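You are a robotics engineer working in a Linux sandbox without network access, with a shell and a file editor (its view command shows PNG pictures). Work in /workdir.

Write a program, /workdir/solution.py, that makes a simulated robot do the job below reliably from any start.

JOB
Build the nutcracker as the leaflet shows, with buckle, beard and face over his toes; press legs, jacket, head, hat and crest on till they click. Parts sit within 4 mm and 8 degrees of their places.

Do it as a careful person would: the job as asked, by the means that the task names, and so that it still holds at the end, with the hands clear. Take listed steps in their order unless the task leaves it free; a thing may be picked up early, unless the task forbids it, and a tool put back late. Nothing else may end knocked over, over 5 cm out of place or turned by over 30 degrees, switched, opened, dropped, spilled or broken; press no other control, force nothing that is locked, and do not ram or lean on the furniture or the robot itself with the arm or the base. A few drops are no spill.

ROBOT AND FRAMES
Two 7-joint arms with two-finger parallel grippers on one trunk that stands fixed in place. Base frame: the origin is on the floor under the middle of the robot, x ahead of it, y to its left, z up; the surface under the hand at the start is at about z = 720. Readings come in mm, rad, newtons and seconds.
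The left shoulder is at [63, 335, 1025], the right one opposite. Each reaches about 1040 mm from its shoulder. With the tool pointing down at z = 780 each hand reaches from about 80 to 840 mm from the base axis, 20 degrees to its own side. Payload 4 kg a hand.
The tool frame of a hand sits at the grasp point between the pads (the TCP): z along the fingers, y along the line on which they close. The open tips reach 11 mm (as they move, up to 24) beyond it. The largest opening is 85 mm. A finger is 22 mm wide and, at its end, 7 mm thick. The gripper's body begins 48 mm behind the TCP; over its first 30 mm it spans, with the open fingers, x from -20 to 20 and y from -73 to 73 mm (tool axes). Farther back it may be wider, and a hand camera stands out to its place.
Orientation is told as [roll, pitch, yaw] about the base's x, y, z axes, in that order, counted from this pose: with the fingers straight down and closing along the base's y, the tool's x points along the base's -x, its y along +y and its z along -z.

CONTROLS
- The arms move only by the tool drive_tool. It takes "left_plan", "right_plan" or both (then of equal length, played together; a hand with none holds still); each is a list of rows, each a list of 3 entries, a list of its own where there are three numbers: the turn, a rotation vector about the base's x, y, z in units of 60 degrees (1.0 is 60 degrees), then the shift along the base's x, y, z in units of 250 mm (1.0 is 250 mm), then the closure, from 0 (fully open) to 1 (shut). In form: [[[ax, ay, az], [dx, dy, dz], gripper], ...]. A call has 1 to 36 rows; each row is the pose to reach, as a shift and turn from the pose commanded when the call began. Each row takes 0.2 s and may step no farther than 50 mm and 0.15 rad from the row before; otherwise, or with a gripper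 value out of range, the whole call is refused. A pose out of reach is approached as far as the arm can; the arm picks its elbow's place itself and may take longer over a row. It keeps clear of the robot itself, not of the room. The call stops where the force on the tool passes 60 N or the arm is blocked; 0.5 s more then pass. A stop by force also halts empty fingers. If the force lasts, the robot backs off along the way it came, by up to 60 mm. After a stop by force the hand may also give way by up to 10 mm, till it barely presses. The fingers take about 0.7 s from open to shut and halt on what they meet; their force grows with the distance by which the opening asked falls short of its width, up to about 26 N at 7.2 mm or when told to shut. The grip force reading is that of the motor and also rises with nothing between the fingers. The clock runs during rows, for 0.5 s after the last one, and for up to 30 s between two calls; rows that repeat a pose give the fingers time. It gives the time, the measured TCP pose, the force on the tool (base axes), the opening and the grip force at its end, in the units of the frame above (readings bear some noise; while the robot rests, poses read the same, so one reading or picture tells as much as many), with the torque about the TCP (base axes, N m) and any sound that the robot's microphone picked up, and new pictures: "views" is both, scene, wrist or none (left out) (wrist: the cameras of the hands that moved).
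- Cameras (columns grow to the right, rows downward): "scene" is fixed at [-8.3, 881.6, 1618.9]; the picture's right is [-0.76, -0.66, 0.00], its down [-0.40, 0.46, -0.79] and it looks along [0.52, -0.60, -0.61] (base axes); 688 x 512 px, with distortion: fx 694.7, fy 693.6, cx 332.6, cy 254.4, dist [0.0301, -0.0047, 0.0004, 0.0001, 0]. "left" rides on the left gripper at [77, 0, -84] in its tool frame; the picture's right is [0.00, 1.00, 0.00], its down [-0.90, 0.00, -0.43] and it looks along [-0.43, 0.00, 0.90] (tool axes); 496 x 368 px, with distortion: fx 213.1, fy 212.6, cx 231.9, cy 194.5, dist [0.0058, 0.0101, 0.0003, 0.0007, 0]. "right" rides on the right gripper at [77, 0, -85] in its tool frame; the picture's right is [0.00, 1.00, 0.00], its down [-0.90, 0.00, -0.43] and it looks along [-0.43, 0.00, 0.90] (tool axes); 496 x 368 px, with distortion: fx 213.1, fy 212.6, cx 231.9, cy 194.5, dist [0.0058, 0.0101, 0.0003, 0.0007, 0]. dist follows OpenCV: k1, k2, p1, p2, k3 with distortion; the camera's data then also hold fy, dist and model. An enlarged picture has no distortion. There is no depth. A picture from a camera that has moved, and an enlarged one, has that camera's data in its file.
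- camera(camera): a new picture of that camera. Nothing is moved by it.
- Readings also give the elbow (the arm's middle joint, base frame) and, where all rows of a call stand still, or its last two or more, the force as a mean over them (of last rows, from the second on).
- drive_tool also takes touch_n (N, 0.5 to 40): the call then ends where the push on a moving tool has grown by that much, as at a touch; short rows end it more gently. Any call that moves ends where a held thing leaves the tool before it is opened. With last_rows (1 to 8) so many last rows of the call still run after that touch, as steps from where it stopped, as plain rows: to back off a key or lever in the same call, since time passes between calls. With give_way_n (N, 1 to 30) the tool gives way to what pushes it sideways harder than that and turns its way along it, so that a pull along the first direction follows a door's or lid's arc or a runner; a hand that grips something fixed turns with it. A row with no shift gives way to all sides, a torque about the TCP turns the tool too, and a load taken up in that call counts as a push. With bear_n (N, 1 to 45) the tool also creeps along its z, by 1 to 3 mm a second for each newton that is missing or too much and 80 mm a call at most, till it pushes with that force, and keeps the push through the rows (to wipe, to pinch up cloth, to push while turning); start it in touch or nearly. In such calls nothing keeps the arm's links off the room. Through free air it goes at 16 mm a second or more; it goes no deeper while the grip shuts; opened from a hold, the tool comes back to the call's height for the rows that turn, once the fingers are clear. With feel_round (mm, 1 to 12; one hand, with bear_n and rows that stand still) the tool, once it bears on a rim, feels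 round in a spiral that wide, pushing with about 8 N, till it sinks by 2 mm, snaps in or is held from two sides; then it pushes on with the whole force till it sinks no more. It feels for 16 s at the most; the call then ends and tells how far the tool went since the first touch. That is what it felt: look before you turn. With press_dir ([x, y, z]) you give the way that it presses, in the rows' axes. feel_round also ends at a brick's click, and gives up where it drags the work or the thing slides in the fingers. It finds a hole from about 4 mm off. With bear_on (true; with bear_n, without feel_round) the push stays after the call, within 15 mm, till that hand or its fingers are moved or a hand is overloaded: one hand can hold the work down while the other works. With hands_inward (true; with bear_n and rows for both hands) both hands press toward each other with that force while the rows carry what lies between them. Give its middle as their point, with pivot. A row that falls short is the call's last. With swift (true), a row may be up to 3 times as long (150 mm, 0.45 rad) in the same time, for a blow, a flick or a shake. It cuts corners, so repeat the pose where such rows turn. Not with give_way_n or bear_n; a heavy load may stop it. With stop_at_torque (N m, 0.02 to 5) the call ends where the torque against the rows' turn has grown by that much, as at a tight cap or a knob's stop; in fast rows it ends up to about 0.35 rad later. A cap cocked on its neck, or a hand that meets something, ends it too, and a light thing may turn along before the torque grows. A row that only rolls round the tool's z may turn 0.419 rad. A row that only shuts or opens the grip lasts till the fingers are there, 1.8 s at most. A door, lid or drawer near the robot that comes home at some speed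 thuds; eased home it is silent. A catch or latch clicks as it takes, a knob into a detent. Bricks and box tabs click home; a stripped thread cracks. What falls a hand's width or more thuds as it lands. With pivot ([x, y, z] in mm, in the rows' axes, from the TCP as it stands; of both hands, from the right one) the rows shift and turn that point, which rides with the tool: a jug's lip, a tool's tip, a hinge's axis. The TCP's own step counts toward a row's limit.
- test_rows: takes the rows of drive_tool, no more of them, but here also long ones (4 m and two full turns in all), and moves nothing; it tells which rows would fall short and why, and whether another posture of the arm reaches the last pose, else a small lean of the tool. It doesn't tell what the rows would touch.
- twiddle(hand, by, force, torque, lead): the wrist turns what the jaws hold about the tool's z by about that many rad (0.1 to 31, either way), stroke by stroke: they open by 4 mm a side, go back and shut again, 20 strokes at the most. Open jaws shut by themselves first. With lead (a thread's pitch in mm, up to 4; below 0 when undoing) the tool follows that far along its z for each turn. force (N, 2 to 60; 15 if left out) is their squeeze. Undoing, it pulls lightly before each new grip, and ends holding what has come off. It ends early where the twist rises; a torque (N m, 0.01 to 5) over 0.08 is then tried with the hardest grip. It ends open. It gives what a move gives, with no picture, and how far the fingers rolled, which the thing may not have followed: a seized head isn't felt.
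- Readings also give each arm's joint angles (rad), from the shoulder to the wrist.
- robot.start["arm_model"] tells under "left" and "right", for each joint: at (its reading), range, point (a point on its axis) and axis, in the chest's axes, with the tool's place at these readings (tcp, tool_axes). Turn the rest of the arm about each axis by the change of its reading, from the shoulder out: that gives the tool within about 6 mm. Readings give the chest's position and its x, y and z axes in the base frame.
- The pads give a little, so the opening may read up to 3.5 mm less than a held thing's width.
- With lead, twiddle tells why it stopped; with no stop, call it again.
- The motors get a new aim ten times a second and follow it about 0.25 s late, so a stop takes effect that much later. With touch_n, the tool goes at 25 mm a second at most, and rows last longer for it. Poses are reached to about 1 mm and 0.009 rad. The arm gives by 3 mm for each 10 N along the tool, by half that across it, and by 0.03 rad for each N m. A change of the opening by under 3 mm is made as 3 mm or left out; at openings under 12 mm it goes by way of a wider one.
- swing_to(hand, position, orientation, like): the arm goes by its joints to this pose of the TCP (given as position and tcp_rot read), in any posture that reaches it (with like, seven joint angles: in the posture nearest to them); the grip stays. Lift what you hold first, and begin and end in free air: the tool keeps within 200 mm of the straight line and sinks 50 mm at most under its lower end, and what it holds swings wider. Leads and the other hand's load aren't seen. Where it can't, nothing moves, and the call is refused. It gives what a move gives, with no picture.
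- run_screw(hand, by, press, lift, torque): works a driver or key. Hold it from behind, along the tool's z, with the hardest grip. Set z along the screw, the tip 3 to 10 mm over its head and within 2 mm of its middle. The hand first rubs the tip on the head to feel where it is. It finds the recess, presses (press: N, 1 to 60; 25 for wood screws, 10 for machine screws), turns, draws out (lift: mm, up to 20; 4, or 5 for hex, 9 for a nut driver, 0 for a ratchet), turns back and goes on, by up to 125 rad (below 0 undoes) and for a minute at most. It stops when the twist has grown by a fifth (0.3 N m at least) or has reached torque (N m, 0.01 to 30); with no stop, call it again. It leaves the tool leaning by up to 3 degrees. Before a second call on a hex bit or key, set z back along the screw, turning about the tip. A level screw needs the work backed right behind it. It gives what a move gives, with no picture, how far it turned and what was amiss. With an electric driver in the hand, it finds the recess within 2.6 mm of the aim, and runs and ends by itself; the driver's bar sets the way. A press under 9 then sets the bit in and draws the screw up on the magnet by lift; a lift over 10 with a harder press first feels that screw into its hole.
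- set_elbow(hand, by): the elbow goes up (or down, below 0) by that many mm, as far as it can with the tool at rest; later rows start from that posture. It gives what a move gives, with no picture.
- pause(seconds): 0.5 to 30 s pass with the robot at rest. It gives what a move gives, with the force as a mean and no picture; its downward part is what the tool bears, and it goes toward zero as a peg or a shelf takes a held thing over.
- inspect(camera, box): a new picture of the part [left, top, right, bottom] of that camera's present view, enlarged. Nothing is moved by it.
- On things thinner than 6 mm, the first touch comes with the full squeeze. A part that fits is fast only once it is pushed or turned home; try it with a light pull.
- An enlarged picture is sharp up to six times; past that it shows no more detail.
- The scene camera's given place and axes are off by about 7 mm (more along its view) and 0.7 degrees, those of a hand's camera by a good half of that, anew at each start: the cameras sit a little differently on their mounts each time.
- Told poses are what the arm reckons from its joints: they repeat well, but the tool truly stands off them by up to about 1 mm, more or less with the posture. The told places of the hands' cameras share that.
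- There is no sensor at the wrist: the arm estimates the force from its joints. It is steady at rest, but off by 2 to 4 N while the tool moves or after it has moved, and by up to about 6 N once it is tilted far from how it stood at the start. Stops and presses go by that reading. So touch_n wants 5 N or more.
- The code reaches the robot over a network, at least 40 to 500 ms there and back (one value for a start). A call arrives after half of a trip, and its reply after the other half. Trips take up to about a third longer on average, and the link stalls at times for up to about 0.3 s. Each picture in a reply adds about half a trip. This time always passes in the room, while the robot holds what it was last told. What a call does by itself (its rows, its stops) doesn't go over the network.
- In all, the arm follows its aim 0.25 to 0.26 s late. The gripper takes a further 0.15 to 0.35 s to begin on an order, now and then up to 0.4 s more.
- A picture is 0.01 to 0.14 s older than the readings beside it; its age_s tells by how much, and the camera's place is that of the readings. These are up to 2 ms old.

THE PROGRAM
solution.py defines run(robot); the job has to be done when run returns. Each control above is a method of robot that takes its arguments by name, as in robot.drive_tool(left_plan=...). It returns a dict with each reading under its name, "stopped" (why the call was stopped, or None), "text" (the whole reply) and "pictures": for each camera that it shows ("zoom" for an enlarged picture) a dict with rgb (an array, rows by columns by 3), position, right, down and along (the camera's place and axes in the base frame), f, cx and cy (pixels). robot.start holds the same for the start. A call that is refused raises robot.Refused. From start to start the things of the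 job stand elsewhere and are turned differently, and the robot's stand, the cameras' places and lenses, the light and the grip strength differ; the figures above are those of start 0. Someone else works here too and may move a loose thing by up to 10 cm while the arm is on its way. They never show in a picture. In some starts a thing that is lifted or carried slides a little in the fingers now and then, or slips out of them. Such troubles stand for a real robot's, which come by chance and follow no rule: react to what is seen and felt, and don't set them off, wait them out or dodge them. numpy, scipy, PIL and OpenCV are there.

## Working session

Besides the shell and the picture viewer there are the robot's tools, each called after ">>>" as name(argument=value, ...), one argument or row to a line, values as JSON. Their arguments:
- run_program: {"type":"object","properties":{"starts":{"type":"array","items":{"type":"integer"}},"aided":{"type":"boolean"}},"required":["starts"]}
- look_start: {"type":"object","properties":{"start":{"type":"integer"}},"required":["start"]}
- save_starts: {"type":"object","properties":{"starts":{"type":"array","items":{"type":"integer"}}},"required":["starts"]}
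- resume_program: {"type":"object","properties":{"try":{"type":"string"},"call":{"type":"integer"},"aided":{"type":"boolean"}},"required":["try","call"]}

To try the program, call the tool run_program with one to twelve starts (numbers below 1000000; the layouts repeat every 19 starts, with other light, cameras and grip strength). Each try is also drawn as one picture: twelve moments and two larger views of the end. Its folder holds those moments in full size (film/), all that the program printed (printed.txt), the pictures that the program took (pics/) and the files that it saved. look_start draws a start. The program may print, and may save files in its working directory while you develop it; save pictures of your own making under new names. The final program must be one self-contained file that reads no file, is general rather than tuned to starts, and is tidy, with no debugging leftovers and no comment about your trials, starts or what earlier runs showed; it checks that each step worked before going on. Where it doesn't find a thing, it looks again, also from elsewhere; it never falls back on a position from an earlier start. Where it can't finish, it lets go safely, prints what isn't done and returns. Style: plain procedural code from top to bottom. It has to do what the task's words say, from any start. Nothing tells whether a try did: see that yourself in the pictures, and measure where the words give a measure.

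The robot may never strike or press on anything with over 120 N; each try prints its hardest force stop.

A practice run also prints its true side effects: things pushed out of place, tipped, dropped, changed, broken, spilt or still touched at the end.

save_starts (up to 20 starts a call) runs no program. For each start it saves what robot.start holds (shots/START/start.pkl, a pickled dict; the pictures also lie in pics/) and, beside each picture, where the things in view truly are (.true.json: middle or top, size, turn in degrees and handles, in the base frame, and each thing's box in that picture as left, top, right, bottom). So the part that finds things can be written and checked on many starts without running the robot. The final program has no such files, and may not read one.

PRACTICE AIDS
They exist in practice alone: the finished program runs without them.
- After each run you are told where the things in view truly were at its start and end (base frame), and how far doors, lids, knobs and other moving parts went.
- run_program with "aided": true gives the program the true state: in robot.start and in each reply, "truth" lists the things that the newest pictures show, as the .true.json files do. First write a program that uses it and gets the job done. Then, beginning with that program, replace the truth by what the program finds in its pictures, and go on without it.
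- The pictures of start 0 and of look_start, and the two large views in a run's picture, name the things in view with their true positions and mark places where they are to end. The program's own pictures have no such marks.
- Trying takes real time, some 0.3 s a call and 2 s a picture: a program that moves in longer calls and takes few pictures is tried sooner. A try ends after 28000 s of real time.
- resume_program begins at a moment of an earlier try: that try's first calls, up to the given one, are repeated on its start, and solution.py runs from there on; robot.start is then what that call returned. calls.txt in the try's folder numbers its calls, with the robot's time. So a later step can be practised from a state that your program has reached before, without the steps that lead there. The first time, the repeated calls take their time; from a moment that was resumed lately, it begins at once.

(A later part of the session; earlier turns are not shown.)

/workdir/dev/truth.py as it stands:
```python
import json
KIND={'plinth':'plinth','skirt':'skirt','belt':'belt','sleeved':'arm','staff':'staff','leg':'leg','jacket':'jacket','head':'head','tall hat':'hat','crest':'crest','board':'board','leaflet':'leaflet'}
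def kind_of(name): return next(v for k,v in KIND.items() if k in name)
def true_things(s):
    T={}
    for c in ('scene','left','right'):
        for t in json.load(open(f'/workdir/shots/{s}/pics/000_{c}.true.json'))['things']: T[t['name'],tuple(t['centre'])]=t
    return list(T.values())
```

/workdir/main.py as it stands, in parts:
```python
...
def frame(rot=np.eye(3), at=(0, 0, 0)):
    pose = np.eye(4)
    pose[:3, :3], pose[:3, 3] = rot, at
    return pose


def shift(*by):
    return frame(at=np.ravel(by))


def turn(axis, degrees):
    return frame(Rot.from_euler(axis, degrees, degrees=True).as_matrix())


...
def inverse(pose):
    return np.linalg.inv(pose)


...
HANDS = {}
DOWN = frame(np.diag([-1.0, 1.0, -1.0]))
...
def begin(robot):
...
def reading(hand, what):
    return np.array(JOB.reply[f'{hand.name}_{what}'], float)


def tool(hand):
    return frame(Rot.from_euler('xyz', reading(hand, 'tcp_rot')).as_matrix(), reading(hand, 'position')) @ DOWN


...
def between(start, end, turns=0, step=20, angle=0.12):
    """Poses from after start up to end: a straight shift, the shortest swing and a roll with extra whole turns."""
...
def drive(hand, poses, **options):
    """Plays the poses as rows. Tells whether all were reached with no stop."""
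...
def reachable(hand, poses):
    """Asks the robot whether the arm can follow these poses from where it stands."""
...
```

```bash
cd /workdir; cat src/b_vision.py dev/wrap.py dev/t_plan.py dev/lg.sh
```

```text
def merged(members):
    """One model from several, given as (model, pose) pairs."""
    whole = Bag(solids=[solid for model, pose in members for solid in moved_solids(model.solids, pose)])
    for key in ('edge', 'skin', 'corners'):
        setattr(whole, key, np.vstack([apply(pose, getattr(model, key)) for model, pose in members]))
    for key in ('along', 'left', 'right', 'normal'):
        setattr(whole, key, np.vstack([getattr(model, key) @ pose[:3, :3].T for model, pose in members]))
    for key in ('sharp', 'colour'):
        setattr(whole, key, np.concatenate([getattr(model, key) for model, _ in members]))
    whole.middle = (whole.corners.min(0) + whole.corners.max(0)) / 2
    return whole


def moved_solids(solids, pose):
    turned_normals = [planes[:, :3] @ pose[:3, :3].T for planes in solids]
    return [np.c_[normals, planes[:, 3] + normals @ pose[:3, 3]] for normals, planes in zip(turned_normals, solids)]


def lying(kind, roll):
    """The pose in which a part lies along x on the plane z = 0, rolled by so many degrees."""
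    model = MODELS[kind]
    poses = [turn('y', 90 + pitch) @ turn('z', roll) for pitch in np.arange(-12, 30, 0.5)]
    centre = model.skin.mean(0)
    pose = min(poses, key=lambda p: -apply(p, model.corners - centre)[:, 2].min())
    middle = apply(pose, model.middle * UP)
    return shift(-middle[0], -middle[1], -apply(pose, model.corners)[:, 2].min()) @ pose


# ---------------------------------------------------------------- fitting shapes to pictures

def likeness(rgb):
    """How well each pixel agrees with each of the COLOURS, from 0 to 1."""
    hue, sat, val = cv2.split(cv2.cvtColor(np.float32(rgb / 255), cv2.COLOR_RGB2HSV))
    hue = (hue + 60) % 360 - 60

    def band(a, b, c, d):
        return ramp(hue, a, b) * ramp(hue, d, c)

    return np.float32(np.dstack([
        band(-35, -15, 10, 20) * ramp(sat, 0.15, 0.35),
        band(22, 32, 56, 72) * ramp(sat, 0.15, 0.42) * ramp(val, 0.08, 0.2),
        band(12, 25, 55, 80) * ramp(sat, 0.06, 0.16) * ramp(val, 0.15, 0.35),
        band(2, 12, 40, 60) * ramp(sat + 0.1 * ramp(val, 0.7, 0.95), 0.12, 0.22) * ramp(sat, 0.72, 0.55) * ramp(val, 0.2, 0.5),
        band(190, 210, 240, 265) * ramp(sat, 0.13, 0.3),
        band(75, 115, 175, 200) * ramp(sat, 0.04, 0.12),
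        ramp(sat, 0.4, 0.2) * ramp(val, 0.1, 0.42),
        ramp(sat * val, 0.17, 0.07) * (1 - 0.5 * ramp(val, 0.35, 0.7))]))


def view_of(picture, eye_error, gain):
    axes = Rot.from_matrix(np.c_[picture['right'], picture['down'], picture['along']]).as_matrix()
    told = frame(axes, picture['position'])
    rgb = cv2.GaussianBlur(np.float32(picture['rgb']), (0, 0), 0.8)
    return Bag(told=told, pose=told @ eye_error, f=picture['f'], centre=np.array([picture['cx'], picture['cy']]),
               size=np.array(rgb.shape[1::-1]), rgb=rgb, tone=12 * np.sqrt(rgb + 6), like=likeness(rgb / gain), blockers=[])


def project(view, points):
    """Pixels of the points, and the points in the camera's frame."""
    local = (points - view.pose[:3, 3]) @ view.pose[:3, :3]
    return view.centre + view.f * local[..., :2] / np.maximum(local[..., 2:], 1), local


def in_picture(view, points):
    pixels, local = project(view, points)
    return (pixels > 3).all(-1) & (pixels < view.size - 4).all(-1) & (local[..., 2] > 20)


def sample(image, pixels):
    where = np.float32(pixels).reshape(len(pixels), -1, 2)
    values = cv2.remap(image, where, None, cv2.INTER_LINEAR, borderMode=cv2.BORDER_REPLICATE)
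    return values.reshape(pixels.shape[:-1] + image.shape[2:])


def visible(model, pose, view, most, whole=False):
    """The edge points and skin points that the camera sees; with whole, also those outside its picture or covered."""
    eye = apply(inverse(pose), view.pose[:3, 3])
    rays = unit(eye - model.edge)
    left, right = np.sum(rays * model.left, 1), np.sum(rays * model.right, 1)
    edges = np.flatnonzero((left * right < 0) | (model.sharp & (left > 0) & (right > 0)))
    edges = edges[::1 + len(model.edge) // (4 * most)]
    skin = np.arange(0, len(model.skin), 1 + len(model.skin) // (2 * most))
    facing = np.sum(unit(eye - model.skin[skin]) * model.normal[skin], 1)
    skin, facing = skin[facing > 0.2], facing[facing > 0.2]
    points = np.vstack([model.edge[edges], model.skin[skin]])
    world = apply(pose, points)
    seen = np.ones(len(points), bool) if whole else in_picture(view, world)
    seen[seen] = ~hidden(model.solids, points[seen], eye)
    if not whole:
        seen[seen] = ~hidden(view.blockers, world[seen], view.pose[:3, 3])
    on_edge, on_skin = seen[:len(edges)], seen[len(edges):]
    edges, skin = edges[on_edge], skin[on_skin]
    share = np.bincount(model.colour, minlength=len(COLOURS))[model.colour[skin]] / len(model.colour)
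    return Bag(edge=model.edge[edges], along=model.along[edges], length=norm(np.cross(rays[edges], model.along[edges])),
               skin=model.skin[skin], colour=model.colour[skin], area=facing[on_skin] * np.minimum(share ** -0.5, 4))


def edge_normals(view, seen, pose):
    pixels, local = project(view, apply(pose, seen.edge))
    tangent = unit(project(view, apply(pose, seen.edge + 0.1 * seen.along))[0] - pixels)
    return pixels, local, tangent, np.c_[-tangent[:, 1], tangent[:, 0]]


def match_edges(view, seen, pose, reach):
    """For each edge point: how many pixels off the nearest clear edge lies, how clear it is, and how the point
    moves across it per mm along the base's axes."""
    pixels, local, tangent, normal = edge_normals(view, seen, pose)
    steps = np.arange(-np.ceil(reach) - 2, np.ceil(reach) + 2.1)
    strips = (pixels[:, None, None] + normal[:, None, None] * steps[:, None, None]
              + tangent[:, None, None] * np.array([[-2], [0], [2]]))
    profile = sample(view.tone, strips).mean(2)
    slope = norm(profile[:, 2:] - profile[:, :-2]) / 2
    before, peak, after = slope[:, :-2], slope[:, 1:-1], slope[:, 2:]
    worth = ((peak >= before) & (peak > after)) * peak / (peak + 4) * np.exp(-(steps[2:-2] / reach) ** 2)
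    best = np.arange(len(worth)), worth.argmax(1)
    before, peak, after = before[best], peak[best], after[best]
    offset = steps[2:-2][best[1]] + np.clip(0.5 * (after - before) / np.maximum(2 * peak - before - after, 1e-6), -1, 1)
    rate = view.f / local[:, 2:] * np.c_[normal, -np.sum(normal * local[:, :2], 1) / local[:, 2]]
    return offset, ramp(peak, 1, 4.5) * (worth[best] > 0), rate @ view.pose[:3, :3].T


def pixel_size(view, point):
    return project(view, point)[1][2] / view.f


def refine(model, start, view, axes, slack, reach):
    """Pulls the model's edges onto the picture's. Slack tells how far it may shift along and turn about the axes."""
    pose, hub = start, model.middle * UP
    mm = pixel_size(view, apply(pose, hub))
    to_axes = np.kron(np.eye(2), axes.T)
    stiffness = to_axes.T @ np.diag(1 / np.r_[slack[:3], np.radians(slack[3:])] ** 2) @ to_axes
    for count, span in enumerate(np.geomspace(max(reach / mm, 2), max(0.7 / mm, 1.8), 8)):
        if count % 3 == 0:
            seen = visible(model, pose, view, 700)
        if len(seen.edge) < 12:
            break
        offset, clear, rate = match_edges(view, seen, pose, span)
        centre = apply(pose, hub)
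        jacobian = np.c_[rate, np.cross(apply(pose, seen.edge) - centre, rate)]
        weight = clear * seen.length / (1 + (offset / (0.4 * span)) ** 2)
        weight *= 60 / len(weight) / max(0.25 / mm, 0.4) ** 2
        drift = np.r_[apply(start, hub) - centre, rotvec(start[:3, :3] @ pose[:3, :3].T)]
        step = np.linalg.solve(jacobian.T @ (jacobian * weight[:, None]) + stiffness,
                               jacobian.T @ (weight * offset) + stiffness @ drift)
        pose = frame(spin(step[3:]), centre + step[:3]) @ shift(-centre) @ pose
    return pose


def evidence(model, pose, view):
    """Sums of (edges met, edges in sight, colours met, colours in sight)."""
    seen = visible(model, pose, view, 1500)
    if min(len(seen.edge), len(seen.skin)) < 12:
        return np.array([0, 1, 0, 1.0])
    near = max(0.6 / pixel_size(view, apply(pose, model.middle)), 1.2)
    offset, clear, _ = match_edges(view, seen, pose, near)
    like = sample(view.like[..., :4], project(view, apply(pose, seen.skin))[0])
    like = np.c_[like, sample(view.like[..., 4:], project(view, apply(pose, seen.skin))[0])]
    return np.array([seen.length @ (clear * ramp(np.abs(offset), 1.6 * near, 0.6 * near)), seen.length.sum(),
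                     seen.area @ like[np.arange(len(like)), seen.colour], seen.area.sum()])


def ranking(sums):
    """Scores rows of evidence against each other, so that explaining more of the picture counts."""
    return ((sums[..., 0] - 0.3 * sums[..., 1]) / sums[..., 1].max()
            + (sums[..., 2] - 0.35 * sums[..., 3]) / sums[..., 3].max())


def coarse_maps(view, shrink):
    """Small pictures: edge strength in 8 directions, then likeness to each colour, inside a neutral border."""
    size = tuple(np.maximum(view.size * shrink, 8).astype(int).tolist())
    small = cv2.resize(view.tone, size, interpolation=cv2.INTER_AREA)
    gx, gy = cv2.Sobel(small, -1, 1, 0) / 8, cv2.Sobel(small, -1, 0, 1) / 8
    xx, xy, yy = (gx * gx).sum(2), (gx * gy).sum(2), (gy * gy).sum(2)
    strength, angle = ramp(np.sqrt(xx + yy), 1.5, 12) ** 0.7, np.arctan2(2 * xy, xx - yy)
    maps = [cv2.dilate(np.float32(strength * np.cos(angle - k * np.pi / 4).clip(0) ** 2), np.ones((2, 2))) for k in range(8)]
    maps = [cv2.GaussianBlur(m, (0, 0), 0.7) for m in maps]
    maps += [cv2.resize(like, size, interpolation=cv2.INTER_AREA) for like in cv2.split(view.like)]
    return np.pad(np.array(maps), ((0, 0), (1, 1), (1, 1)), constant_values=0.3), np.array(size)


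def best_shifts(model, view, guesses, span, step, axes=None):
    """Slides each guess along the axes; gives its best pose and a rough score for each, the most promising first."""
    counts = [np.arange(-(reach // step), reach // step + 1) * step for reach in span]
    offsets = np.stack(np.meshgrid(*counts), -1).reshape(-1, 3) @ (np.eye(3) if axes is None else axes).T
    maps, size = coarse_maps(view, min(1, pixel_size(view, apply(guesses[0], model.middle)) / (0.6 * step)))
    slides = np.float32(offsets @ view.pose[:3, :3])
    poses, sums = [], []
    for guess in guesses:
        seen = visible(model, guess, view, 220, whole=True)
        normal = edge_normals(view, seen, guess)[3]
        layer = np.r_[np.round(np.arctan2(normal[:, 1], normal[:, 0]) * 8 / np.pi).astype(int) % 8, 8 + seen.colour]
        local = np.float32(project(view, apply(guess, np.vstack([seen.edge, seen.skin])))[1])
        scale = np.float32(view.f) / np.maximum(local[:, 2, None] + slides[:, 2], 1)
        u, v = [np.clip(((local[:, k, None] + slides[:, k]) * scale + np.float32(view.centre[k] + 0.5))
                        * np.float32(size[k] / view.size[k]) + 1, 0, size[k] + 1).astype(int) for k in (0, 1)]
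        values = maps[layer[:, None], v, u]
        edges, colours = seen.length @ values[:len(normal)], seen.area @ values[len(normal):]
        best = np.argmax(edges / (seen.length.sum() + 1) + colours / (seen.area.sum() + 1))
        poses.append(shift(offsets[best]) @ guess)
        sums.append([edges[best], seen.length.sum(), colours[best], seen.area.sum()])
    sums = np.array(sums) + 1e-6
    return [(poses[i], sums[i, 0] / sums[i, 1] + sums[i, 2] / sums[i, 3]) for i in np.argsort(-ranking(sums))]


def locate(model, view, guesses, span, step, slack, axes=None, tries=3, keep=1):
    """The pose near one of the guesses that best explains the picture, with its quality (0 to 1).

    Span tells how far to search along each of the axes. With no axes the thing rests on a level top: then x runs
    along a lying thing, which is free to roll about it. So many first guesses as keep tells are also tried in place.
    """
    starts = []
    for pose, _ in best_shifts(model, view, guesses, span, step, axes):
        if len(starts) < tries and all(apart(pose, other)[1] > 3 * tries for other in starts):
            starts.append(pose)
    fits = []
    for pose in guesses[:keep] + starts:
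        own_axes, own_slack = axes, np.array(slack, float)
        if axes is None:
            own_axes = turn('z', np.degrees(np.arctan2(pose[1, 2], pose[0, 2])))[:3, :3]
            own_slack[3] = 20 if pose[2, 2] < 0.7 else slack[3]
        fits.append(refine(model, pose, view, own_axes, own_slack, 1.5 * step))
    sums = np.array([evidence(model, pose, view) for pose in fits])
    best = (ranking(sums) + 0.02 * (np.arange(len(fits)) == 0)).argmax()
    edges, colours = sums[best, 0] / sums[best, 1], sums[best, 2] / sums[best, 3]
    return Bag(pose=fits[best], quality=edges ** 0.6 * colours ** 0.4)


# ================= development only: logging =================
import pickle as _pk, time as _tm, os as _os, sys as _sys
np.set_printoptions(precision=1, suppress=True, linewidth=200)
_N = Bag(call=0, pic=0, fit=0, depth=0, t0=_tm.process_time())
def _d(T):
    if T[2, 2] > 0.7: r = Rot.from_matrix(T[:3, :3]).as_euler('xyz', degrees=True)
    else: r = Rot.from_matrix(T[:3, :3]).as_euler('ZYZ', degrees=True)
    return f"{T[:3, 3]}{'' if T[2, 2] > 0.7 else 'zyz'}{r}"
def _log(*a): print(f"[{_N.call} t{JOB.reply.get('time', 0):.0f} c{_tm.process_time() - _N.t0:.0f}]" + ' ' * _N.depth, *a, flush=True)
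class _Rec:
    def __init__(self, robot): self.r = robot; self.start = robot.start; self.Refused = robot.Refused
    def __getattr__(self, k):
        def call(**kw):
            _N.call += 1
            try: r = getattr(self.r, k)(**kw)
            except self.Refused as e:
                _log('REFUSED', k, e); raise
            if k == 'inspect':
                _N.pic += 1
                _pk.dump(r['pictures']['zoom'], open(f'p{_N.pic:03d}.pkl', 'wb'))
                _N.truth = r.get('truth')
                if _N.truth is not None: _pk.dump(r['truth'], open(f't{_N.pic:03d}.pkl', 'wb'))
            elif k == 'test_rows':
                if 'every row is in reach' not in r['text']: _log('test:', r['text'][:260].replace('\n', ' / '))
            else:
                h = kw.get('hand') or ('right' if 'right_plan' in kw else 'left')
                ex = [l for l in r['text'].split('\n') if l and not l.startswith(('left_', 'right_', 'chest', 'time', 'left joints', 'right joints', 'truth'))]
                o = {a: b for a, b in kw.items() if 'plan' not in a and a not in ('press_dir', 'swift')}
                _log('.', k[:5], h[0], len(kw.get(h + '_plan', [])), o or '', np.array(r[h + '_position']), 'F', np.array(r[h + '_force']), 'gap', r[h + '_finger_gap'], 'j', np.array(r[h + '_joint angles']), ex or '')
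            return r
        return call
def _trace(name, show):
    f = globals()[name]
    def g(*a, **k):
        if show is None: _log('>', name, *[x.name if hasattr(x, 'side') else x for x in a if isinstance(x, (str, bool, int, float)) or hasattr(x, 'side')])
        _N.depth += 1
        try: r = f(*a, **k)
        finally: _N.depth -= 1
        if show is not None: _log('=', name, show(r, *a, **k))
        elif r is not None: _log('<', name, r)
        return r
    globals()[name] = g
def _overlay(model, pose, view):
    im = (255 * (view.rgb / 255) ** 0.8).astype(np.uint8)
    for u, v in project(view, apply(pose, visible(model, pose, view, 900).edge))[0]: cv2.circle(im, (int(u + .5), int(v + .5)), 0, (0, 255, 0), 1)
    return im
_WORD = dict(leaflet='leaflet', board='board', plinth='plinth', leg='leg', skirt='skirt', belt='belt', jacket='jacket', arm='arm', head='head', hat='tall hat', crest='crest', staff='staff')
def _err(kind, pose):
    kind = kind.rstrip('+')
    if not getattr(_N, 'truth', None) or kind not in _WORD: return ''
    c = apply(pose, MODELS[kind].middle)
    ts = [t for t in _N.truth if t['name'].endswith(_WORD[kind])]
    if not ts: return 'ERR unseen'
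    t = min(ts, key=lambda t: norm(c - t['centre']))
    yaw = (np.degrees(np.arctan2(pose[1, 0], pose[0, 0])) - t['yaw'] + 180) % 360 - 180
    step = ALIKE.get(kind, 360); yaw = (yaw + step / 2) % step - step / 2
    return f"ERR {c - t['centre']} yaw {yaw:.0f} tilt {np.degrees(np.arccos(pose[2, 2].clip(-1, 1))):.0f}/{t['tilt']}"
def _show_locate(r, model, view, guesses, *a, **k):
    _N.fit += 1; e = evidence(model, r.pose, view)
    kind = getattr(model, 'tag', None) or next((n for n, m in MODELS.items() if m is model), 'figure')
    im = _overlay(model, r.pose, view); cv2.putText(im, f'{_N.fit} p{_N.pic} {kind} {r.quality:.2f}', (4, 18), 0, 0.6, (255, 255, 0), 2)
    cv2.imwrite(f'f{_N.fit:03d}.jpg', im[..., ::-1])
    _pk.dump((kind, dict(JOB.placed), _N.pic, view.pose, view.blockers, view.gain if hasattr(view, 'gain') else None, guesses, a, k, r), open(f'f{_N.fit:03d}.pkl', 'wb'))
    return f'f{_N.fit} p{_N.pic} {kind} q{r.quality:.2f} e{e[0] / e[1]:.2f} c{e[2] / e[3]:.2f} n{len(guesses)} {_d(r.pose)} {_err(kind, r.pose)}'
_with_riders = with_riders
def with_riders(name, riders):
    m = _with_riders(name, riders); m.tag = name + '+'; return m
_view_of = view_of
def view_of(picture, eye_error, gain):
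    v = _view_of(picture, eye_error, gain); v.gain = gain; return v
_trace('locate', _show_locate)
_trace('solve_eye', lambda r, hand, shots, marks: f"{len(shots)} res {r:.2f} eye {hand.eye_error[:3, 3]} {np.degrees(rotvec(hand.eye_error[:3, :3])).round(2).tolist()} plinth {_d(JOB.poses['plinth'])}")
_trace('plan', lambda r, name, goals, holder=None: r and f"{name} {r.hand.name} w{r.width:.1f} lean{r.lean} tilt {np.degrees(np.arccos(-r.grasp[2, 2].clip(-1, 1))):.0f} at {r.grasp[:3, 3]} goal {r.goal} end {_d(r.end)}")
_trace('look_at_load', lambda r, hand, lean=0: f"{r} hold {_d(DOWN @ hand.hold)}")
_trace('measure_figure', lambda r, *a: r is not None and _d(r))
_trace('travel', lambda r, hand, goal, **k: f"{r} {hand.name}")
for _n in 'fit_part take set_down put_on lose search_for find calibrate park sits_right look_at_part'.split(): _trace(_n, None)
_fit_part = fit_part
def fit_part(name):
    _pk.dump((_N.call, {k: v for k, v in vars(JOB).items() if k not in ('robot', 'reply', 'grips', 'shunned')}, {h: {k: v for k, v in vars(x).items() if k != 'lens'} for h, x in HANDS.items()}), open(f"state_{name.replace(' ', '')}.pkl", 'wb'))
    return _fit_part(name)
_run = run
def run(robot):
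    _stdout = _sys.stdout
    _sys.stdout = open('log.txt', 'w')
    try:
        if _os.path.exists('/workdir/dev/hook.py'):
            exec(open('/workdir/dev/hook.py').read(), globals())
        _run(_Rec(robot))
    finally:
        _sys.stdout.close(); _sys.stdout = _stdout
        print(''.join(l for l in open('log.txt') if not l.startswith('['))[-600:])
import pickle,numpy as np,sys,glob,time,re
sys.path.insert(0,'/workdir'); sys.path.insert(0,'/workdir/dev')
import main as M
from main import *
from truth import true_things, kind_of as tk
np.set_printoptions(precision=0,suppress=True,linewidth=200)
def world(s):
    begin(Bag(start=pickle.load(open(f'/workdir/shots/{s}/start.pkl','rb'))))
    T={tk(t['name']):t for t in true_things(s)}
    for k in ['leaflet','board','plinth',*LOOSE]:
        if k not in T:
            print('   (no truth for',k,')'); t=dict(centre=[865,T['plinth']['centre'][1]-90,853],yaw=-90,tilt=0) if k=='leaflet' else None
            if t is None: continue
        else: t=T[k]
        if t['tilt']>45: R=turn('z',t['yaw']+(128.5 if k=='jacket' else 180))@lying(k,-175.6 if k=='jacket' else 0)
        else: R=turn('z',t['yaw'])
        c=apply(R,MODELS[k].middle)
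        JOB.poses[k]=shift(t['centre'][0]-c[0],t['centre'][1]-c[1],720)@R
    JOB.poses.update({part: JOB.poses['board'] @ place for part, place in ON_BOARD.items()})
    M.JOB.top=M.table_top()
def sim(s,only=None):
    world(s); out=[]
    for name in STEPS:
        if name not in JOB.poses: continue
        places=[p for p in STEPS[name][0] if all(p is not t for t in JOB.placed.values())]
        options=[(p,c) for p in places for c in turned_copies(name,p)]
        t0=time.time(); txt=[]; place=places[0]
        for _ in range(4 if only is None or kind_of(name) in only else 0):
            m=plan(name,[JOB.poses['plinth']@c for _,c in options])
            if m is None: txt.append('NONE'); break
            g=inverse(JOB.poses[name])@m.grasp; e=m.end@g; cloud=obstacles(name)
            room=[clearance(m.hand,p[None],min(m.width+SPARE,85),cloud)[0] for p in (m.grasp,e)]
            tips=apply(g,np.array([0,0,tip(m.width)]))
            txt.append(f"{m.hand.name[0]} w{m.width:.0f} z{tips[2]:.0f} t{np.degrees(np.arccos(-m.grasp[2,2].clip(-1,1))):.0f}>{np.degrees(np.arccos(-e[2,2].clip(-1,1))):.0f}{' L%d'%m.lean if m.lean else ''} r{room[0]:.0f}/{room[1]:.0f}"+('' if m.goal is not None else f' halt{m.end[:2,3]}'))
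            JOB.poses[name]=m.end
            if m.goal is not None: place=options[m.goal][0]; break
        JOB.placed[name]=place; JOB.poses[name]=JOB.poses['plinth']@place
        if txt: out.append(f"{name}: "+' + '.join(txt)+(f' ({time.time()-t0:.0f}s)' if time.time()-t0>3 else ''))
    print(s,' | '.join(out),flush=True)
if __name__=='__main__':
    only=[a for a in sys.argv[1:] if not a.isdigit()] or None
    for s in [int(a) for a in sys.argv[1:] if a.isdigit()] or range(19): sim(s,only)
#!/bin/bash
# lg.sh run_start pattern_from pattern_to : compact log
f=$(ls -d /workdir/runs/$(printf %03d ${1%_*})_start${1#*_})/log.txt
sed -n "/$2/,/${3:-ZZZZ}/p" $f | grep -v '= travel True' | sed -E 's/\[ +/[/g; s/ +/ /g; s/ c[0-9]+\]/]/; s/= locate //; s/\. drive /./' | sed -E 's/ j \[[^]]*\]//' | grep -v '[<>] look_at_part' | cut -c1-${W:-230}
```

View /workdir/start0/pics/000_scene.png

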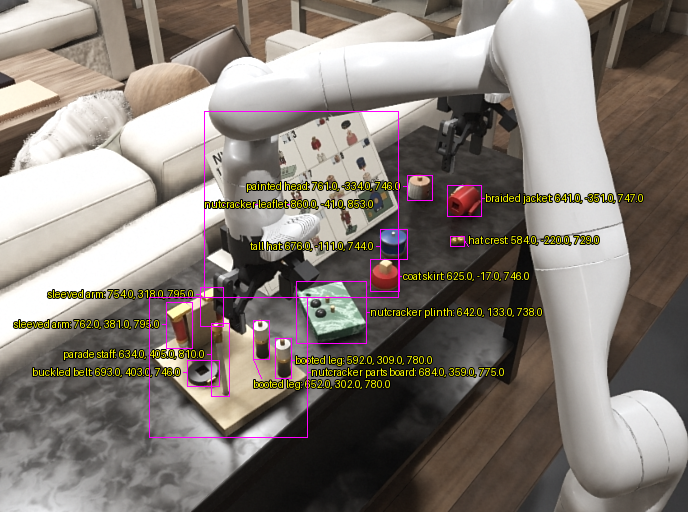

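```bash
cd /workdir; ls runs; ls runs/008_start0 | head -20; grep -n -i -B2 -A12 "belt" runs/008_start0/solution.py | head -90
```

```text
002_start0
003_start0
004_start3
005_start3
006_start0
007_start2
008_start2
009_start15
010_start0
011_start0
012_start1
012_start10
012_start3
012_start4
013_start0
014_start0ls: cannot access 'runs/008_start0': No such file or directory
grep: runs/008_start0/solution.py: No such file or directory
```

```bash
cd /workdir; cat layouts.txt | head -50 | cut -c1-220; cat dev/truth.py dev/pk.py dev/replay.py
```

```text
START 0 [533.6, 395.8, 981.1] [532.6, -106.3, 1002.0] [-0.1, -0.0, 1024.7] [  -8.3  881.6 1618.9]
    booted leg [592.0, 309.0, 780.0] [26.0, 26.0, 79.0] -97.0 0 [741.0, 820.0]
    booted leg [652.0, 302.0, 780.0] [26.0, 26.0, 79.0] -97.0 0 [741.0, 820.0]
    braided jacket [641.0, -351.0, 747.0] [56.0, 75.0, 77.0] 136.0 86 [714.0, 780.0]
    buckled belt [693.0, 403.0, 746.0] [52.0, 55.0, 11.0] -97.0 0 [741.0, 752.0]
    coat skirt [625.0, -17.0, 746.0] [57.0, 57.0, 51.0] 1.0 0 [720.0, 771.0]
    hat crest [584.0, -220.0, 729.0] [19.0, 19.0, 28.0] -123.0 88 [719.0, 739.0]
    nutcracker leaflet [860.0, -41.0, 853.0] [420.0, 193.0, 265.0] -91.0 0 [720.0, 985.0]
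    nutcracker parts board [684.0, 359.0, 775.0] [170.0, 230.0, 110.0] -97.0 0 [720.0, 830.0]
    nutcracker plinth [642.0, 133.0, 738.0] [130.0, 94.0, 37.0] 151.0 0 [720.0, 757.0]
    painted head [761.0, -334.0, 746.0] [48.0, 55.0, 53.0] -55.0 0 [720.0, 773.0]
    parade staff [634.0, 405.0, 810.0] [18.0, 18.0, 171.0] -97.0 0 [725.0, 896.0]
    sleeved arm [754.0, 318.0, 795.0] [38.0, 22.0, 83.0] -97.0 3 [753.0, 838.0]
    sleeved arm [762.0, 381.0, 795.0] [38.0, 22.0, 83.0] 83.0 3 [753.0, 838.0]
    tall hat [676.0, -111.0, 744.0] [56.0, 56.0, 49.0] 117.0 0 [720.0, 769.0]
START 1 [555.2, 408.6, 985.2] [456.4, -55.2, 973.7] [0.0, -0.0, 1024.7] [-343.9 1696.6 2024.2]
    booted leg [588.0, 375.0, 780.0] [26.0, 26.0, 79.0] -83.0 0 [741.0, 820.0]
    booted leg [648.0, 383.0, 780.0] [26.0, 26.0, 79.0] -83.0 0 [741.0, 820.0]
    braided jacket [875.0, -240.0, 747.0] [56.0, 75.0, 77.0] -23.0 86 [714.0, 780.0]
    buckled belt [664.0, 490.0, 746.0] [52.0, 55.0, 11.0] -83.0 0 [741.0, 752.0]
    coat skirt [694.0, -16.0, 746.0] [57.0, 57.0, 51.0] 64.0 0 [720.0, 771.0]
    hat crest [759.0, -179.0, 729.0] [19.0, 19.0, 28.0] -132.0 88 [719.0, 739.0]
    nutcracker parts board [665.0, 445.0, 775.0] [170.0, 230.0, 110.0] -83.0 0 [720.0, 830.0]
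    nutcracker plinth [658.0, 146.0, 738.0] [130.0, 94.0, 37.0] -90.0 0 [720.0, 757.0]
    painted head [595.0, -302.0, 746.0] [48.0, 55.0, 53.0] 147.0 0 [720.0, 773.0]
    parade staff [606.0, 478.0, 810.0] [18.0, 18.0, 171.0] -83.0 0 [725.0, 896.0]
    sleeved arm [736.0, 486.0, 795.0] [38.0, 22.0, 83.0] 97.0 3 [753.0, 838.0]
    sleeved arm [744.0, 423.0, 795.0] [38.0, 22.0, 83.0] -83.0 3 [753.0, 838.0]
    tall hat [594.0, -20.0, 744.0] [56.0, 56.0, 49.0] 95.0 0 [720.0, 769.0]
START 2 [486.1, 241.8, 1028.1] [506.3, -197.7, 1026.5] [-0.1, 0.2, 1024.9] [ -31.9  862.2 2119.4]
    booted leg [634.0, 191.0, 780.0] [26.0, 26.0, 79.0] -70.0 0 [741.0, 820.0]
    booted leg [690.0, 211.0, 780.0] [26.0, 26.0, 79.0] -70.0 0 [741.0, 820.0]
    braided jacket [791.0, -387.0, 747.0] [56.0, 75.0, 77.0] 75.0 86 [714.0, 780.0]
    buckled belt [681.0, 320.0, 746.0] [52.0, 55.0, 11.0] -70.0 0 [741.0, 752.0]
    coat skirt [670.0, -231.0, 746.0] [57.0, 57.0, 51.0] 24.0 0 [720.0, 771.0]
    hat crest [605.0, -466.0, 729.0] [19.0, 19.0, 28.0] -8.0 88 [719.0, 739.0]
    nutcracker leaflet [850.0, -78.0, 853.0] [420.0, 193.0, 265.0] -91.0 0 [720.0, 985.0]
    nutcracker parts board [693.0, 276.0, 775.0] [170.0, 230.0, 110.0] -70.0 0 [720.0, 830.0]
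    nutcracker plinth [649.0, -31.0, 738.0] [130.0, 94.0, 37.0] 141.0 0 [720.0, 757.0]
    painted head [603.0, -345.0, 746.0] [48.0, 55.0, 53.0] -59.0 0 [720.0, 773.0]
    parade staff [628.0, 295.0, 810.0] [18.0, 18.0, 171.0] -70.0 0 [725.0, 896.0]
    sleeved arm [752.0, 331.0, 795.0] [38.0, 22.0, 83.0] 110.0 3 [753.0, 838.0]
    sleeved arm [774.0, 272.0, 795.0] [38.0, 22.0, 83.0] -70.0 3 [753.0, 838.0]
    tall hat [687.0, -443.0, 744.0] [56.0, 56.0, 49.0] 168.0 0 [720.0, 769.0]
START 3 [485.3, 245.2, 1056.3] [444.0, -120.2, 1055.7] [-0.0, -0.1, 1024.9] [ 278.4 -688.  1393. ]
    booted leg [634.0, 268.0, 780.0] [26.0, 26.0, 79.0] -96.0 0 [741.0, 820.0]
    booted leg [693.0, 261.0, 780.0] [26.0, 26.0, 79.0] -96.0 0 [741.0, 820.0]
    braided jacket [577.0, -205.0, 758.0] [56.0, 75.0, 77.0] -90.0 0 [720.0, 797.0]
    buckled belt [733.0, 363.0, 746.0] [52.0, 55.0, 11.0] -96.0 0 [741.0, 752.0]
    coat skirt [643.0, -105.0, 746.0] [57.0, 57.0, 51.0] 15.0 0 [720.0, 771.0]
import json
KIND={'plinth':'plinth','skirt':'skirt','belt':'belt','sleeved':'arm','staff':'staff','leg':'leg','jacket':'jacket','head':'head','tall hat':'hat','crest':'crest','board':'board','leaflet':'leaflet'}
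def kind_of(name): return next(v for k,v in KIND.items() if k in name)
def true_things(s):
    T={}
    for c in ('scene','left','right'):
        for t in json.load(open(f'/workdir/shots/{s}/pics/000_{c}.true.json'))['things']: T[t['name'],tuple(t['centre'])]=t
    return list(T.values())
import sys,pickle,cv2,numpy as np
# pk.py out run cols scale items...   (pN = raw picture, fN = overlay)
out,run,cols,scale=sys.argv[1],sys.argv[2],int(sys.argv[3]),float(sys.argv[4])
import glob
run=glob.glob("/workdir/runs/%03d_start%s"%(int(run.split("_")[0]),run.split("_")[1] if "_" in run else "*"))[0]
ims=[]
items=[]
for a in sys.argv[5:]:
    if '-' in a: lo,hi=a[1:].split('-'); items+=[a[0]+str(i) for i in range(int(lo),int(hi)+1)]
    else: items.append(a)
for a in items:
    if a[0]=='p':
        im=pickle.load(open(f'{run}/p{int(a[1:]):03d}.pkl','rb'))['rgb'][...,::-1].copy(); cv2.putText(im,a,(4,18),0,0.6,(0,255,255),2)
    else: im=cv2.imread(f'{run}/f{int(a[1:]):03d}.jpg')
    if im is None: continue
    ims.append(cv2.resize(im,(int(496*scale),int(368*scale)),interpolation=cv2.INTER_AREA if scale<1 else cv2.INTER_CUBIC))
while len(ims)%cols: ims.append(ims[0]*0)
cv2.imwrite(out,np.vstack([np.hstack(ims[i:i+cols]) for i in range(0,len(ims),cols)]))
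import pickle,sys,glob,numpy as np
sys.path.insert(0,'/workdir')
import main as M
from main import *
np.set_printoptions(precision=1,suppress=True,linewidth=200)
def rundir(r): a,b=r.split('_'); return f'/workdir/runs/{int(a):03d}_start{b}'
def load(run,n):
    d=rundir(run)
    kind,placed,pic,pose,blk,gain,guesses,a,k,r=pickle.load(open(f'{d}/f{n:03d}.pkl','rb'))
    v=view_of(pickle.load(open(f'{d}/p{pic:03d}.pkl','rb')),np.eye(4),gain if gain is not None else np.ones(3)); v.pose=pose; v.blockers=blk
    m=with_riders(kind[:-1],{'plinth+':placed,'board+':ON_BOARD}.get(kind,{})) if kind.endswith('+') else MODELS[kind]
    try: t=pickle.load(open(f'{d}/t{pic:03d}.pkl','rb'))
    except Exception: t=None
    return Bag(kind=kind,model=m,view=v,guesses=guesses,a=a,k=k,r=r,truth=t)
def overlay(model,pose,view,scale=1):
    im=(255*(view.rgb/255)**0.8).astype(np.uint8)
    im=cv2.resize(im,None,fx=scale,fy=scale,interpolation=cv2.INTER_CUBIC)
    for u,v in project(view,apply(pose,visible(model,pose,view,900).edge))[0]: cv2.circle(im,(int((u+.5)*scale),int((v+.5)*scale)),scale//2,(0,255,0),-1 if scale>1 else 1)
    return im[...,::-1]
def ev(f,p):
    e=evidence(f.model,p,f.view); return f'e{e[0]/e[1]:.2f} c{e[2]/e[3]:.2f} n{e[1]:.0f}'
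```

```bash
cd /workdir; ls runs/008_start2 | head -20; ls runs/008_start2/pics | wc -l; ls runs/008_start2/film; grep -n -i -A6 "belt" runs/008_start2/solution.py | head -50 | cut -c1-200; ls runs/014_start0 | grep -v '^[pft][0-9]'
```

```text
arm_own.pkl
arm_own.png
arm_pre.pkl
arm_pre.png
arm_side0.pkl
arm_side0.png
arm_side1.pkl
arm_side1.png
arm_side2.pkl
arm_side2.png
arm_side3.pkl
arm_side3.png
belt.pkl
belt.png
calls.txt
crest.pkl
crest.png
film
film.png
jacket.pkl
24
00_0s.png
01_12s.png
02_31s.png
03_42s.png
04_63s.png
05_70s.png
06_88s.png
07_102s.png
08_123s.png
09_140s.png
10_167s.png
11_172s.png
117:    shift(h, [0, 0, -20], step=2, touch_n=8); show(h, 'belt'); bear(h, 12); bear(h, 25)
118:    zoom(h, pose(h)[0], 2, 'belt'); fingers(h, 66); shift(h, [0, 0, 70])
119-    go(h, [700, 250, 940], rz(-70) @ R0)
120-    P = np.array([774, 272, 840]) + rz(-70) @ [8, 0, 0]
121-    fingers(h, 45); move(h, P + [0, 0, 30], rz(-70) @ R0); zoom(h, P, 3, 'arm_pre'); move(h, P, rz(-70) @ R0, step=15); settle(h, P, rz(-70) @ R0); fingers(h, 0); show(h, 'arm')
122-    shift(h, [0, 0, 20], step=5); zoom(h, pose(h)[0], 2, 'arm_own'); move(h, P + [-60, 0, 120])
123-    D = np.array([520, 60, 1000.])
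124-    go('right', [450, -300, 1000], rz(-30) @ R0)
calls.txt
film
film.png
log.txt
pics
printed.txt
solution.py
state_belt.pkl
state_leg1.pkl
state_leg2.pkl
state_skirt.pkl
```

```bash
cd /workdir; sed -n 108,117p runs/008_start2/solution.py | cut -c1-260; ls runs/008_start2/*.png; python3 -c "
import cv2,numpy as np
ims=[cv2.imread(f'runs/008_start2/arm_side{i}.png') for i in range(4)]
print([i.shape for i in ims])
cv2.imwrite('/tmp/a.png',np.vstack([np.hstack(ims[:2]),np.hstack(ims[2:])]))"
```

```text
    Y = 141; C = np.array([649, -31, 0.])
    h = 'right'
    carry(h, [670, -231, 775], rz(24 - 90) @ R0, C + [0, 0, 775 + 92], rz(Y - 180 - 90) @ R0, 45, lift=40, above=14)
    shift(h, [0, 0, -8], step=2, touch_n=8); show(h, 'skirt'); bear(h, 12); bear(h, 25)
    zoom(h, pose(h)[0], 2, 'skirt'); fingers(h, 45); shift(h, [0, 0, 70])
    go(h, *cam_pose([791, -387, 747], 220, -40, 65)); fingers(h, 85); zoom(h, [791, -387, 747], 3.5, 'jacket')
    go(h, *cam_pose([605, -466, 729], 220, -40, 65)); zoom(h, [605, -466, 729], 5, 'crest')
    h = 'left'
    carry(h, np.array([681, 320, 764]) + rz(-70) @ [0, 1.5, 0], rz(-70 - 90) @ R0, C + [0, 0, 764 + 99], rz(Y - 90) @ R0, 66, top=940, above=26)
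    shift(h, [0, 0, -20], step=2, touch_n=8); show(h, 'belt'); bear(h, 12); bear(h, 25)
runs/008_start2/arm_own.png
runs/008_start2/arm_pre.png
runs/008_start2/arm_side0.png
runs/008_start2/arm_side1.png
runs/008_start2/arm_side2.png
runs/008_start2/arm_side3.png
runs/008_start2/belt.png
runs/008_start2/crest.png
runs/008_start2/film.png
runs/008_start2/jacket.png
runs/008_start2/skirt.png
[(369, 496, 3), (369, 496, 3), (369, 496, 3), (369, 496, 3)]
```

View /workdir/runs/014_start0/film.png

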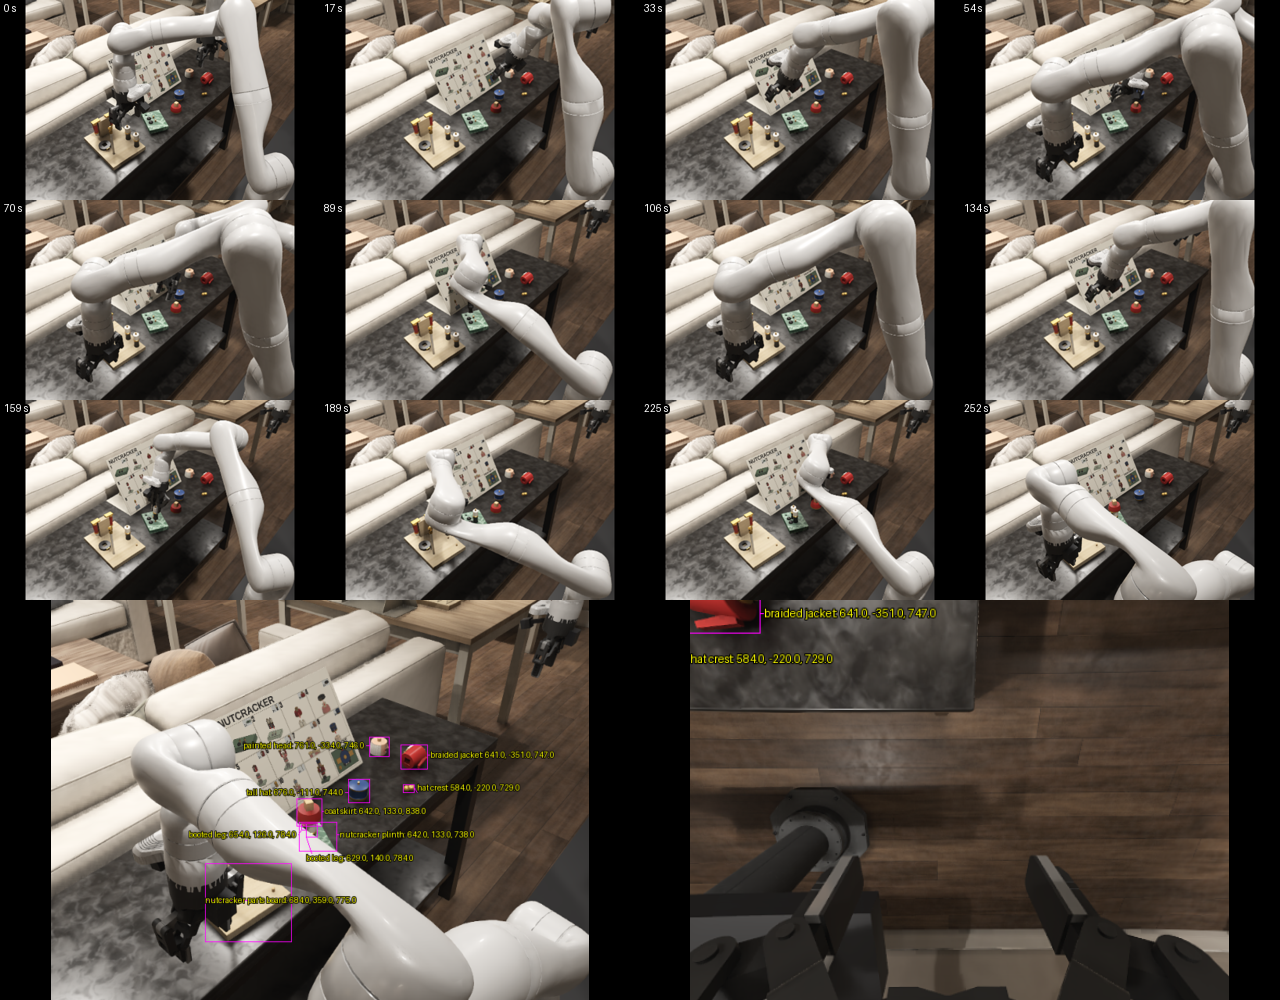

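View /tmp/a.png

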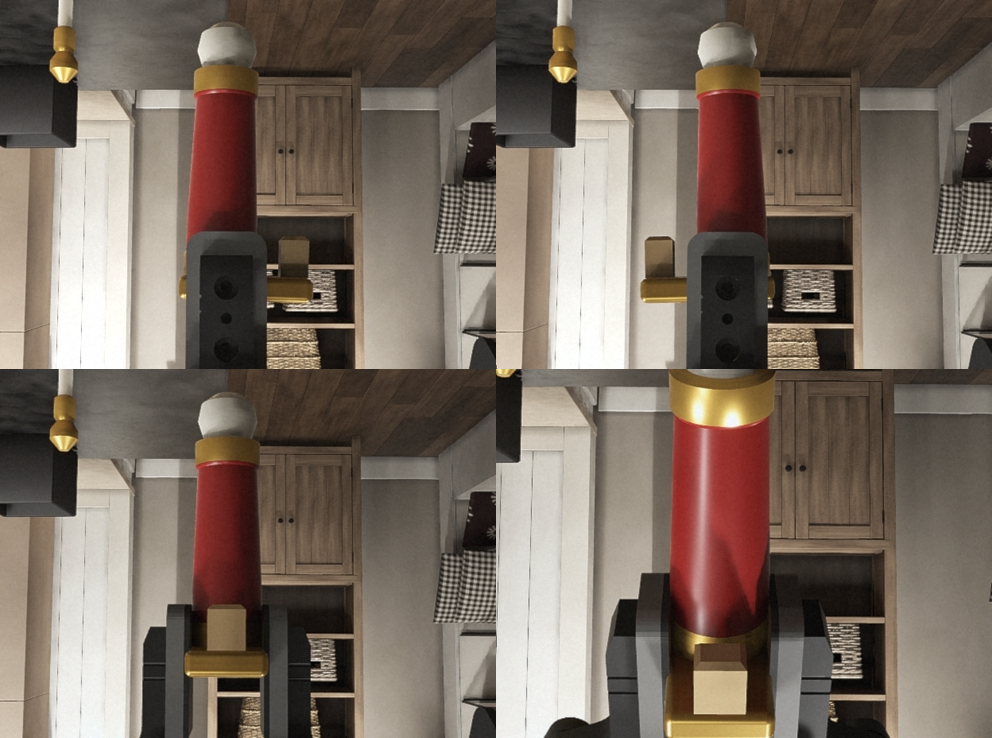

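View /workdir/runs/008_start2/film.png

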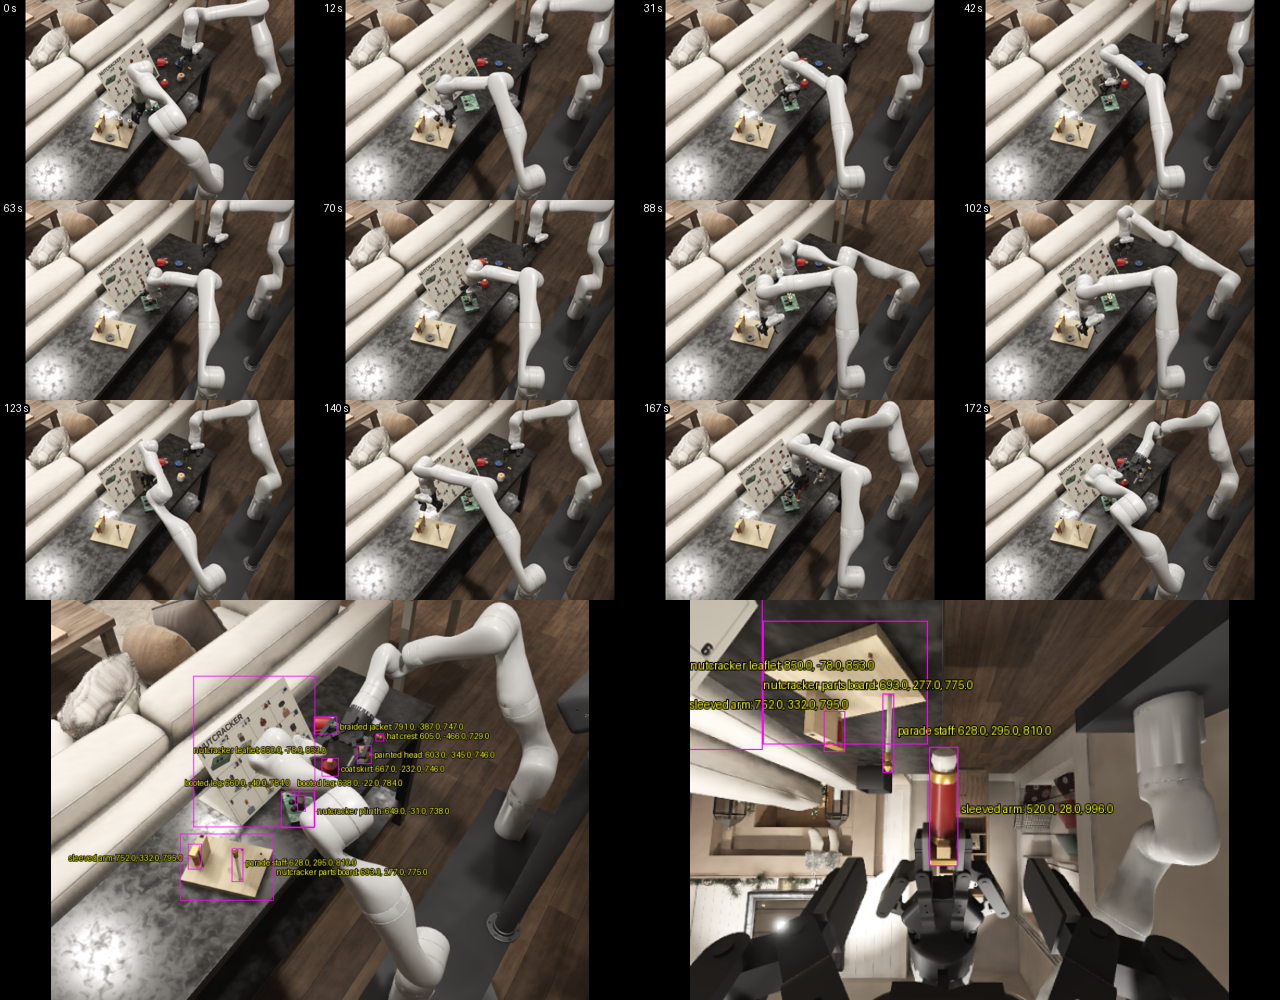

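```bash
cd /workdir; cat mk.sh; cat > dev/hook.py <<'E'
def _run(robot):
    begin(robot)
    L,R=HANDS['left'],HANDS['right']
    out=[]
    # left hand hangs tool-down; right camera looks at it level from -y
    P=shift(450,150,1000)
    cam=shift(450,-150,1100)@frame(np.array([[1,0,0],[0,0,1],[0,-1,0.]]))   # along +y
    for c in (cam, cam@turn('z',180)):
        t=c@inverse(R.mount)
        if reachable(R,between(tool(R),t)):
            break
    drive(L,between(tool(L),shift(450,300,1000)@DOWN))
    drive(R,between(tool(R),t))
    for yaw in (0,90,180):
        for op in (85,30) if yaw==90 else (66,):
            L.opening=op
            drive(L,[*between(tool(L),P@turn('z',yaw)@DOWN)]+[P@turn('z',yaw)@DOWN]*4)
            pic=robot.inspect(camera='right',box=[60,10,440,358])['pictures']['zoom']
            out.append((pic,tool(L),float(reading(L,'finger_gap'))))
    _pk.dump(out,open('hand.pkl','wb'))
E
./mk.sh
```

```text
#!/bin/bash
cd /workdir
cat src/[a-f]_*.py > main.py
if [ "$1" = final ]; then cp main.py solution.py; else cat main.py dev/wrap.py > solution.py; fi
```

>>> run_program(
  starts=[0],
  aided=true,
)

```text
start 0: the program ran to its end; ended at 16 s after 11 calls; force stops 0; side effects: none; picture: runs/015_start0/film.png
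truly, at the start (base frame, mm): nutcracker plinth middle [642.0, 133.0, 738.0], turned 151.0 degrees; coat skirt middle [625.0, -17.0, 746.0], turned 1.0 degrees; buckled belt middle [693.0, 403.0, 746.0], turned -97.0 degrees; sleeved arm middle [754.0, 318.0, 795.0], turned -97.0 degrees; sleeved arm middle [762.0, 381.0, 795.0], turned 83.0 degrees; parade staff middle [634.0, 405.0, 810.0], turned -97.0 degrees; booted leg middle [592.0, 309.0, 780.0], turned -97.0 degrees; booted leg middle [652.0, 302.0, 780.0], turned -97.0 degrees; braided jacket middle [641.0, -351.0, 747.0], turned 136.0 degrees; painted head middle [761.0, -334.0, 746.0], turned -55.0 degrees; tall hat middle [676.0, -111.0, 744.0], turned 117.0 degrees; hat crest middle [584.0, -220.0, 729.0], turned -123.0 degrees; nutcracker parts board middle [684.0, 359.0, 775.0], turned -97.0 degrees; nutcracker leaflet middle [860.0, -41.0, 853.0], turned -91.0 degrees
truly, at the end (base frame, mm): nutcracker plinth middle [642.0, 133.0, 738.0], turned 151.0 degrees; coat skirt middle [625.0, -17.0, 746.0], turned 1.0 degrees; buckled belt middle [693.0, 403.0, 746.0], turned -97.0 degrees; sleeved arm middle [754.0, 318.0, 795.0], turned -97.0 degrees; sleeved arm middle [762.0, 381.0, 795.0], turned 83.0 degrees; parade staff middle [634.0, 405.0, 810.0], turned -97.0 degrees; booted leg middle [592.0, 309.0, 780.0], turned -97.0 degrees; booted leg middle [652.0, 302.0, 780.0], turned -97.0 degrees; braided jacket middle [641.0, -351.0, 747.0], turned 136.0 degrees; tall hat middle [676.0, -111.0, 744.0], turned 117.0 degrees; hat crest middle [584.0, -220.0, 729.0], turned -123.0 degrees; nutcracker parts board middle [684.0, 359.0, 775.0], turned -97.0 degrees
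```

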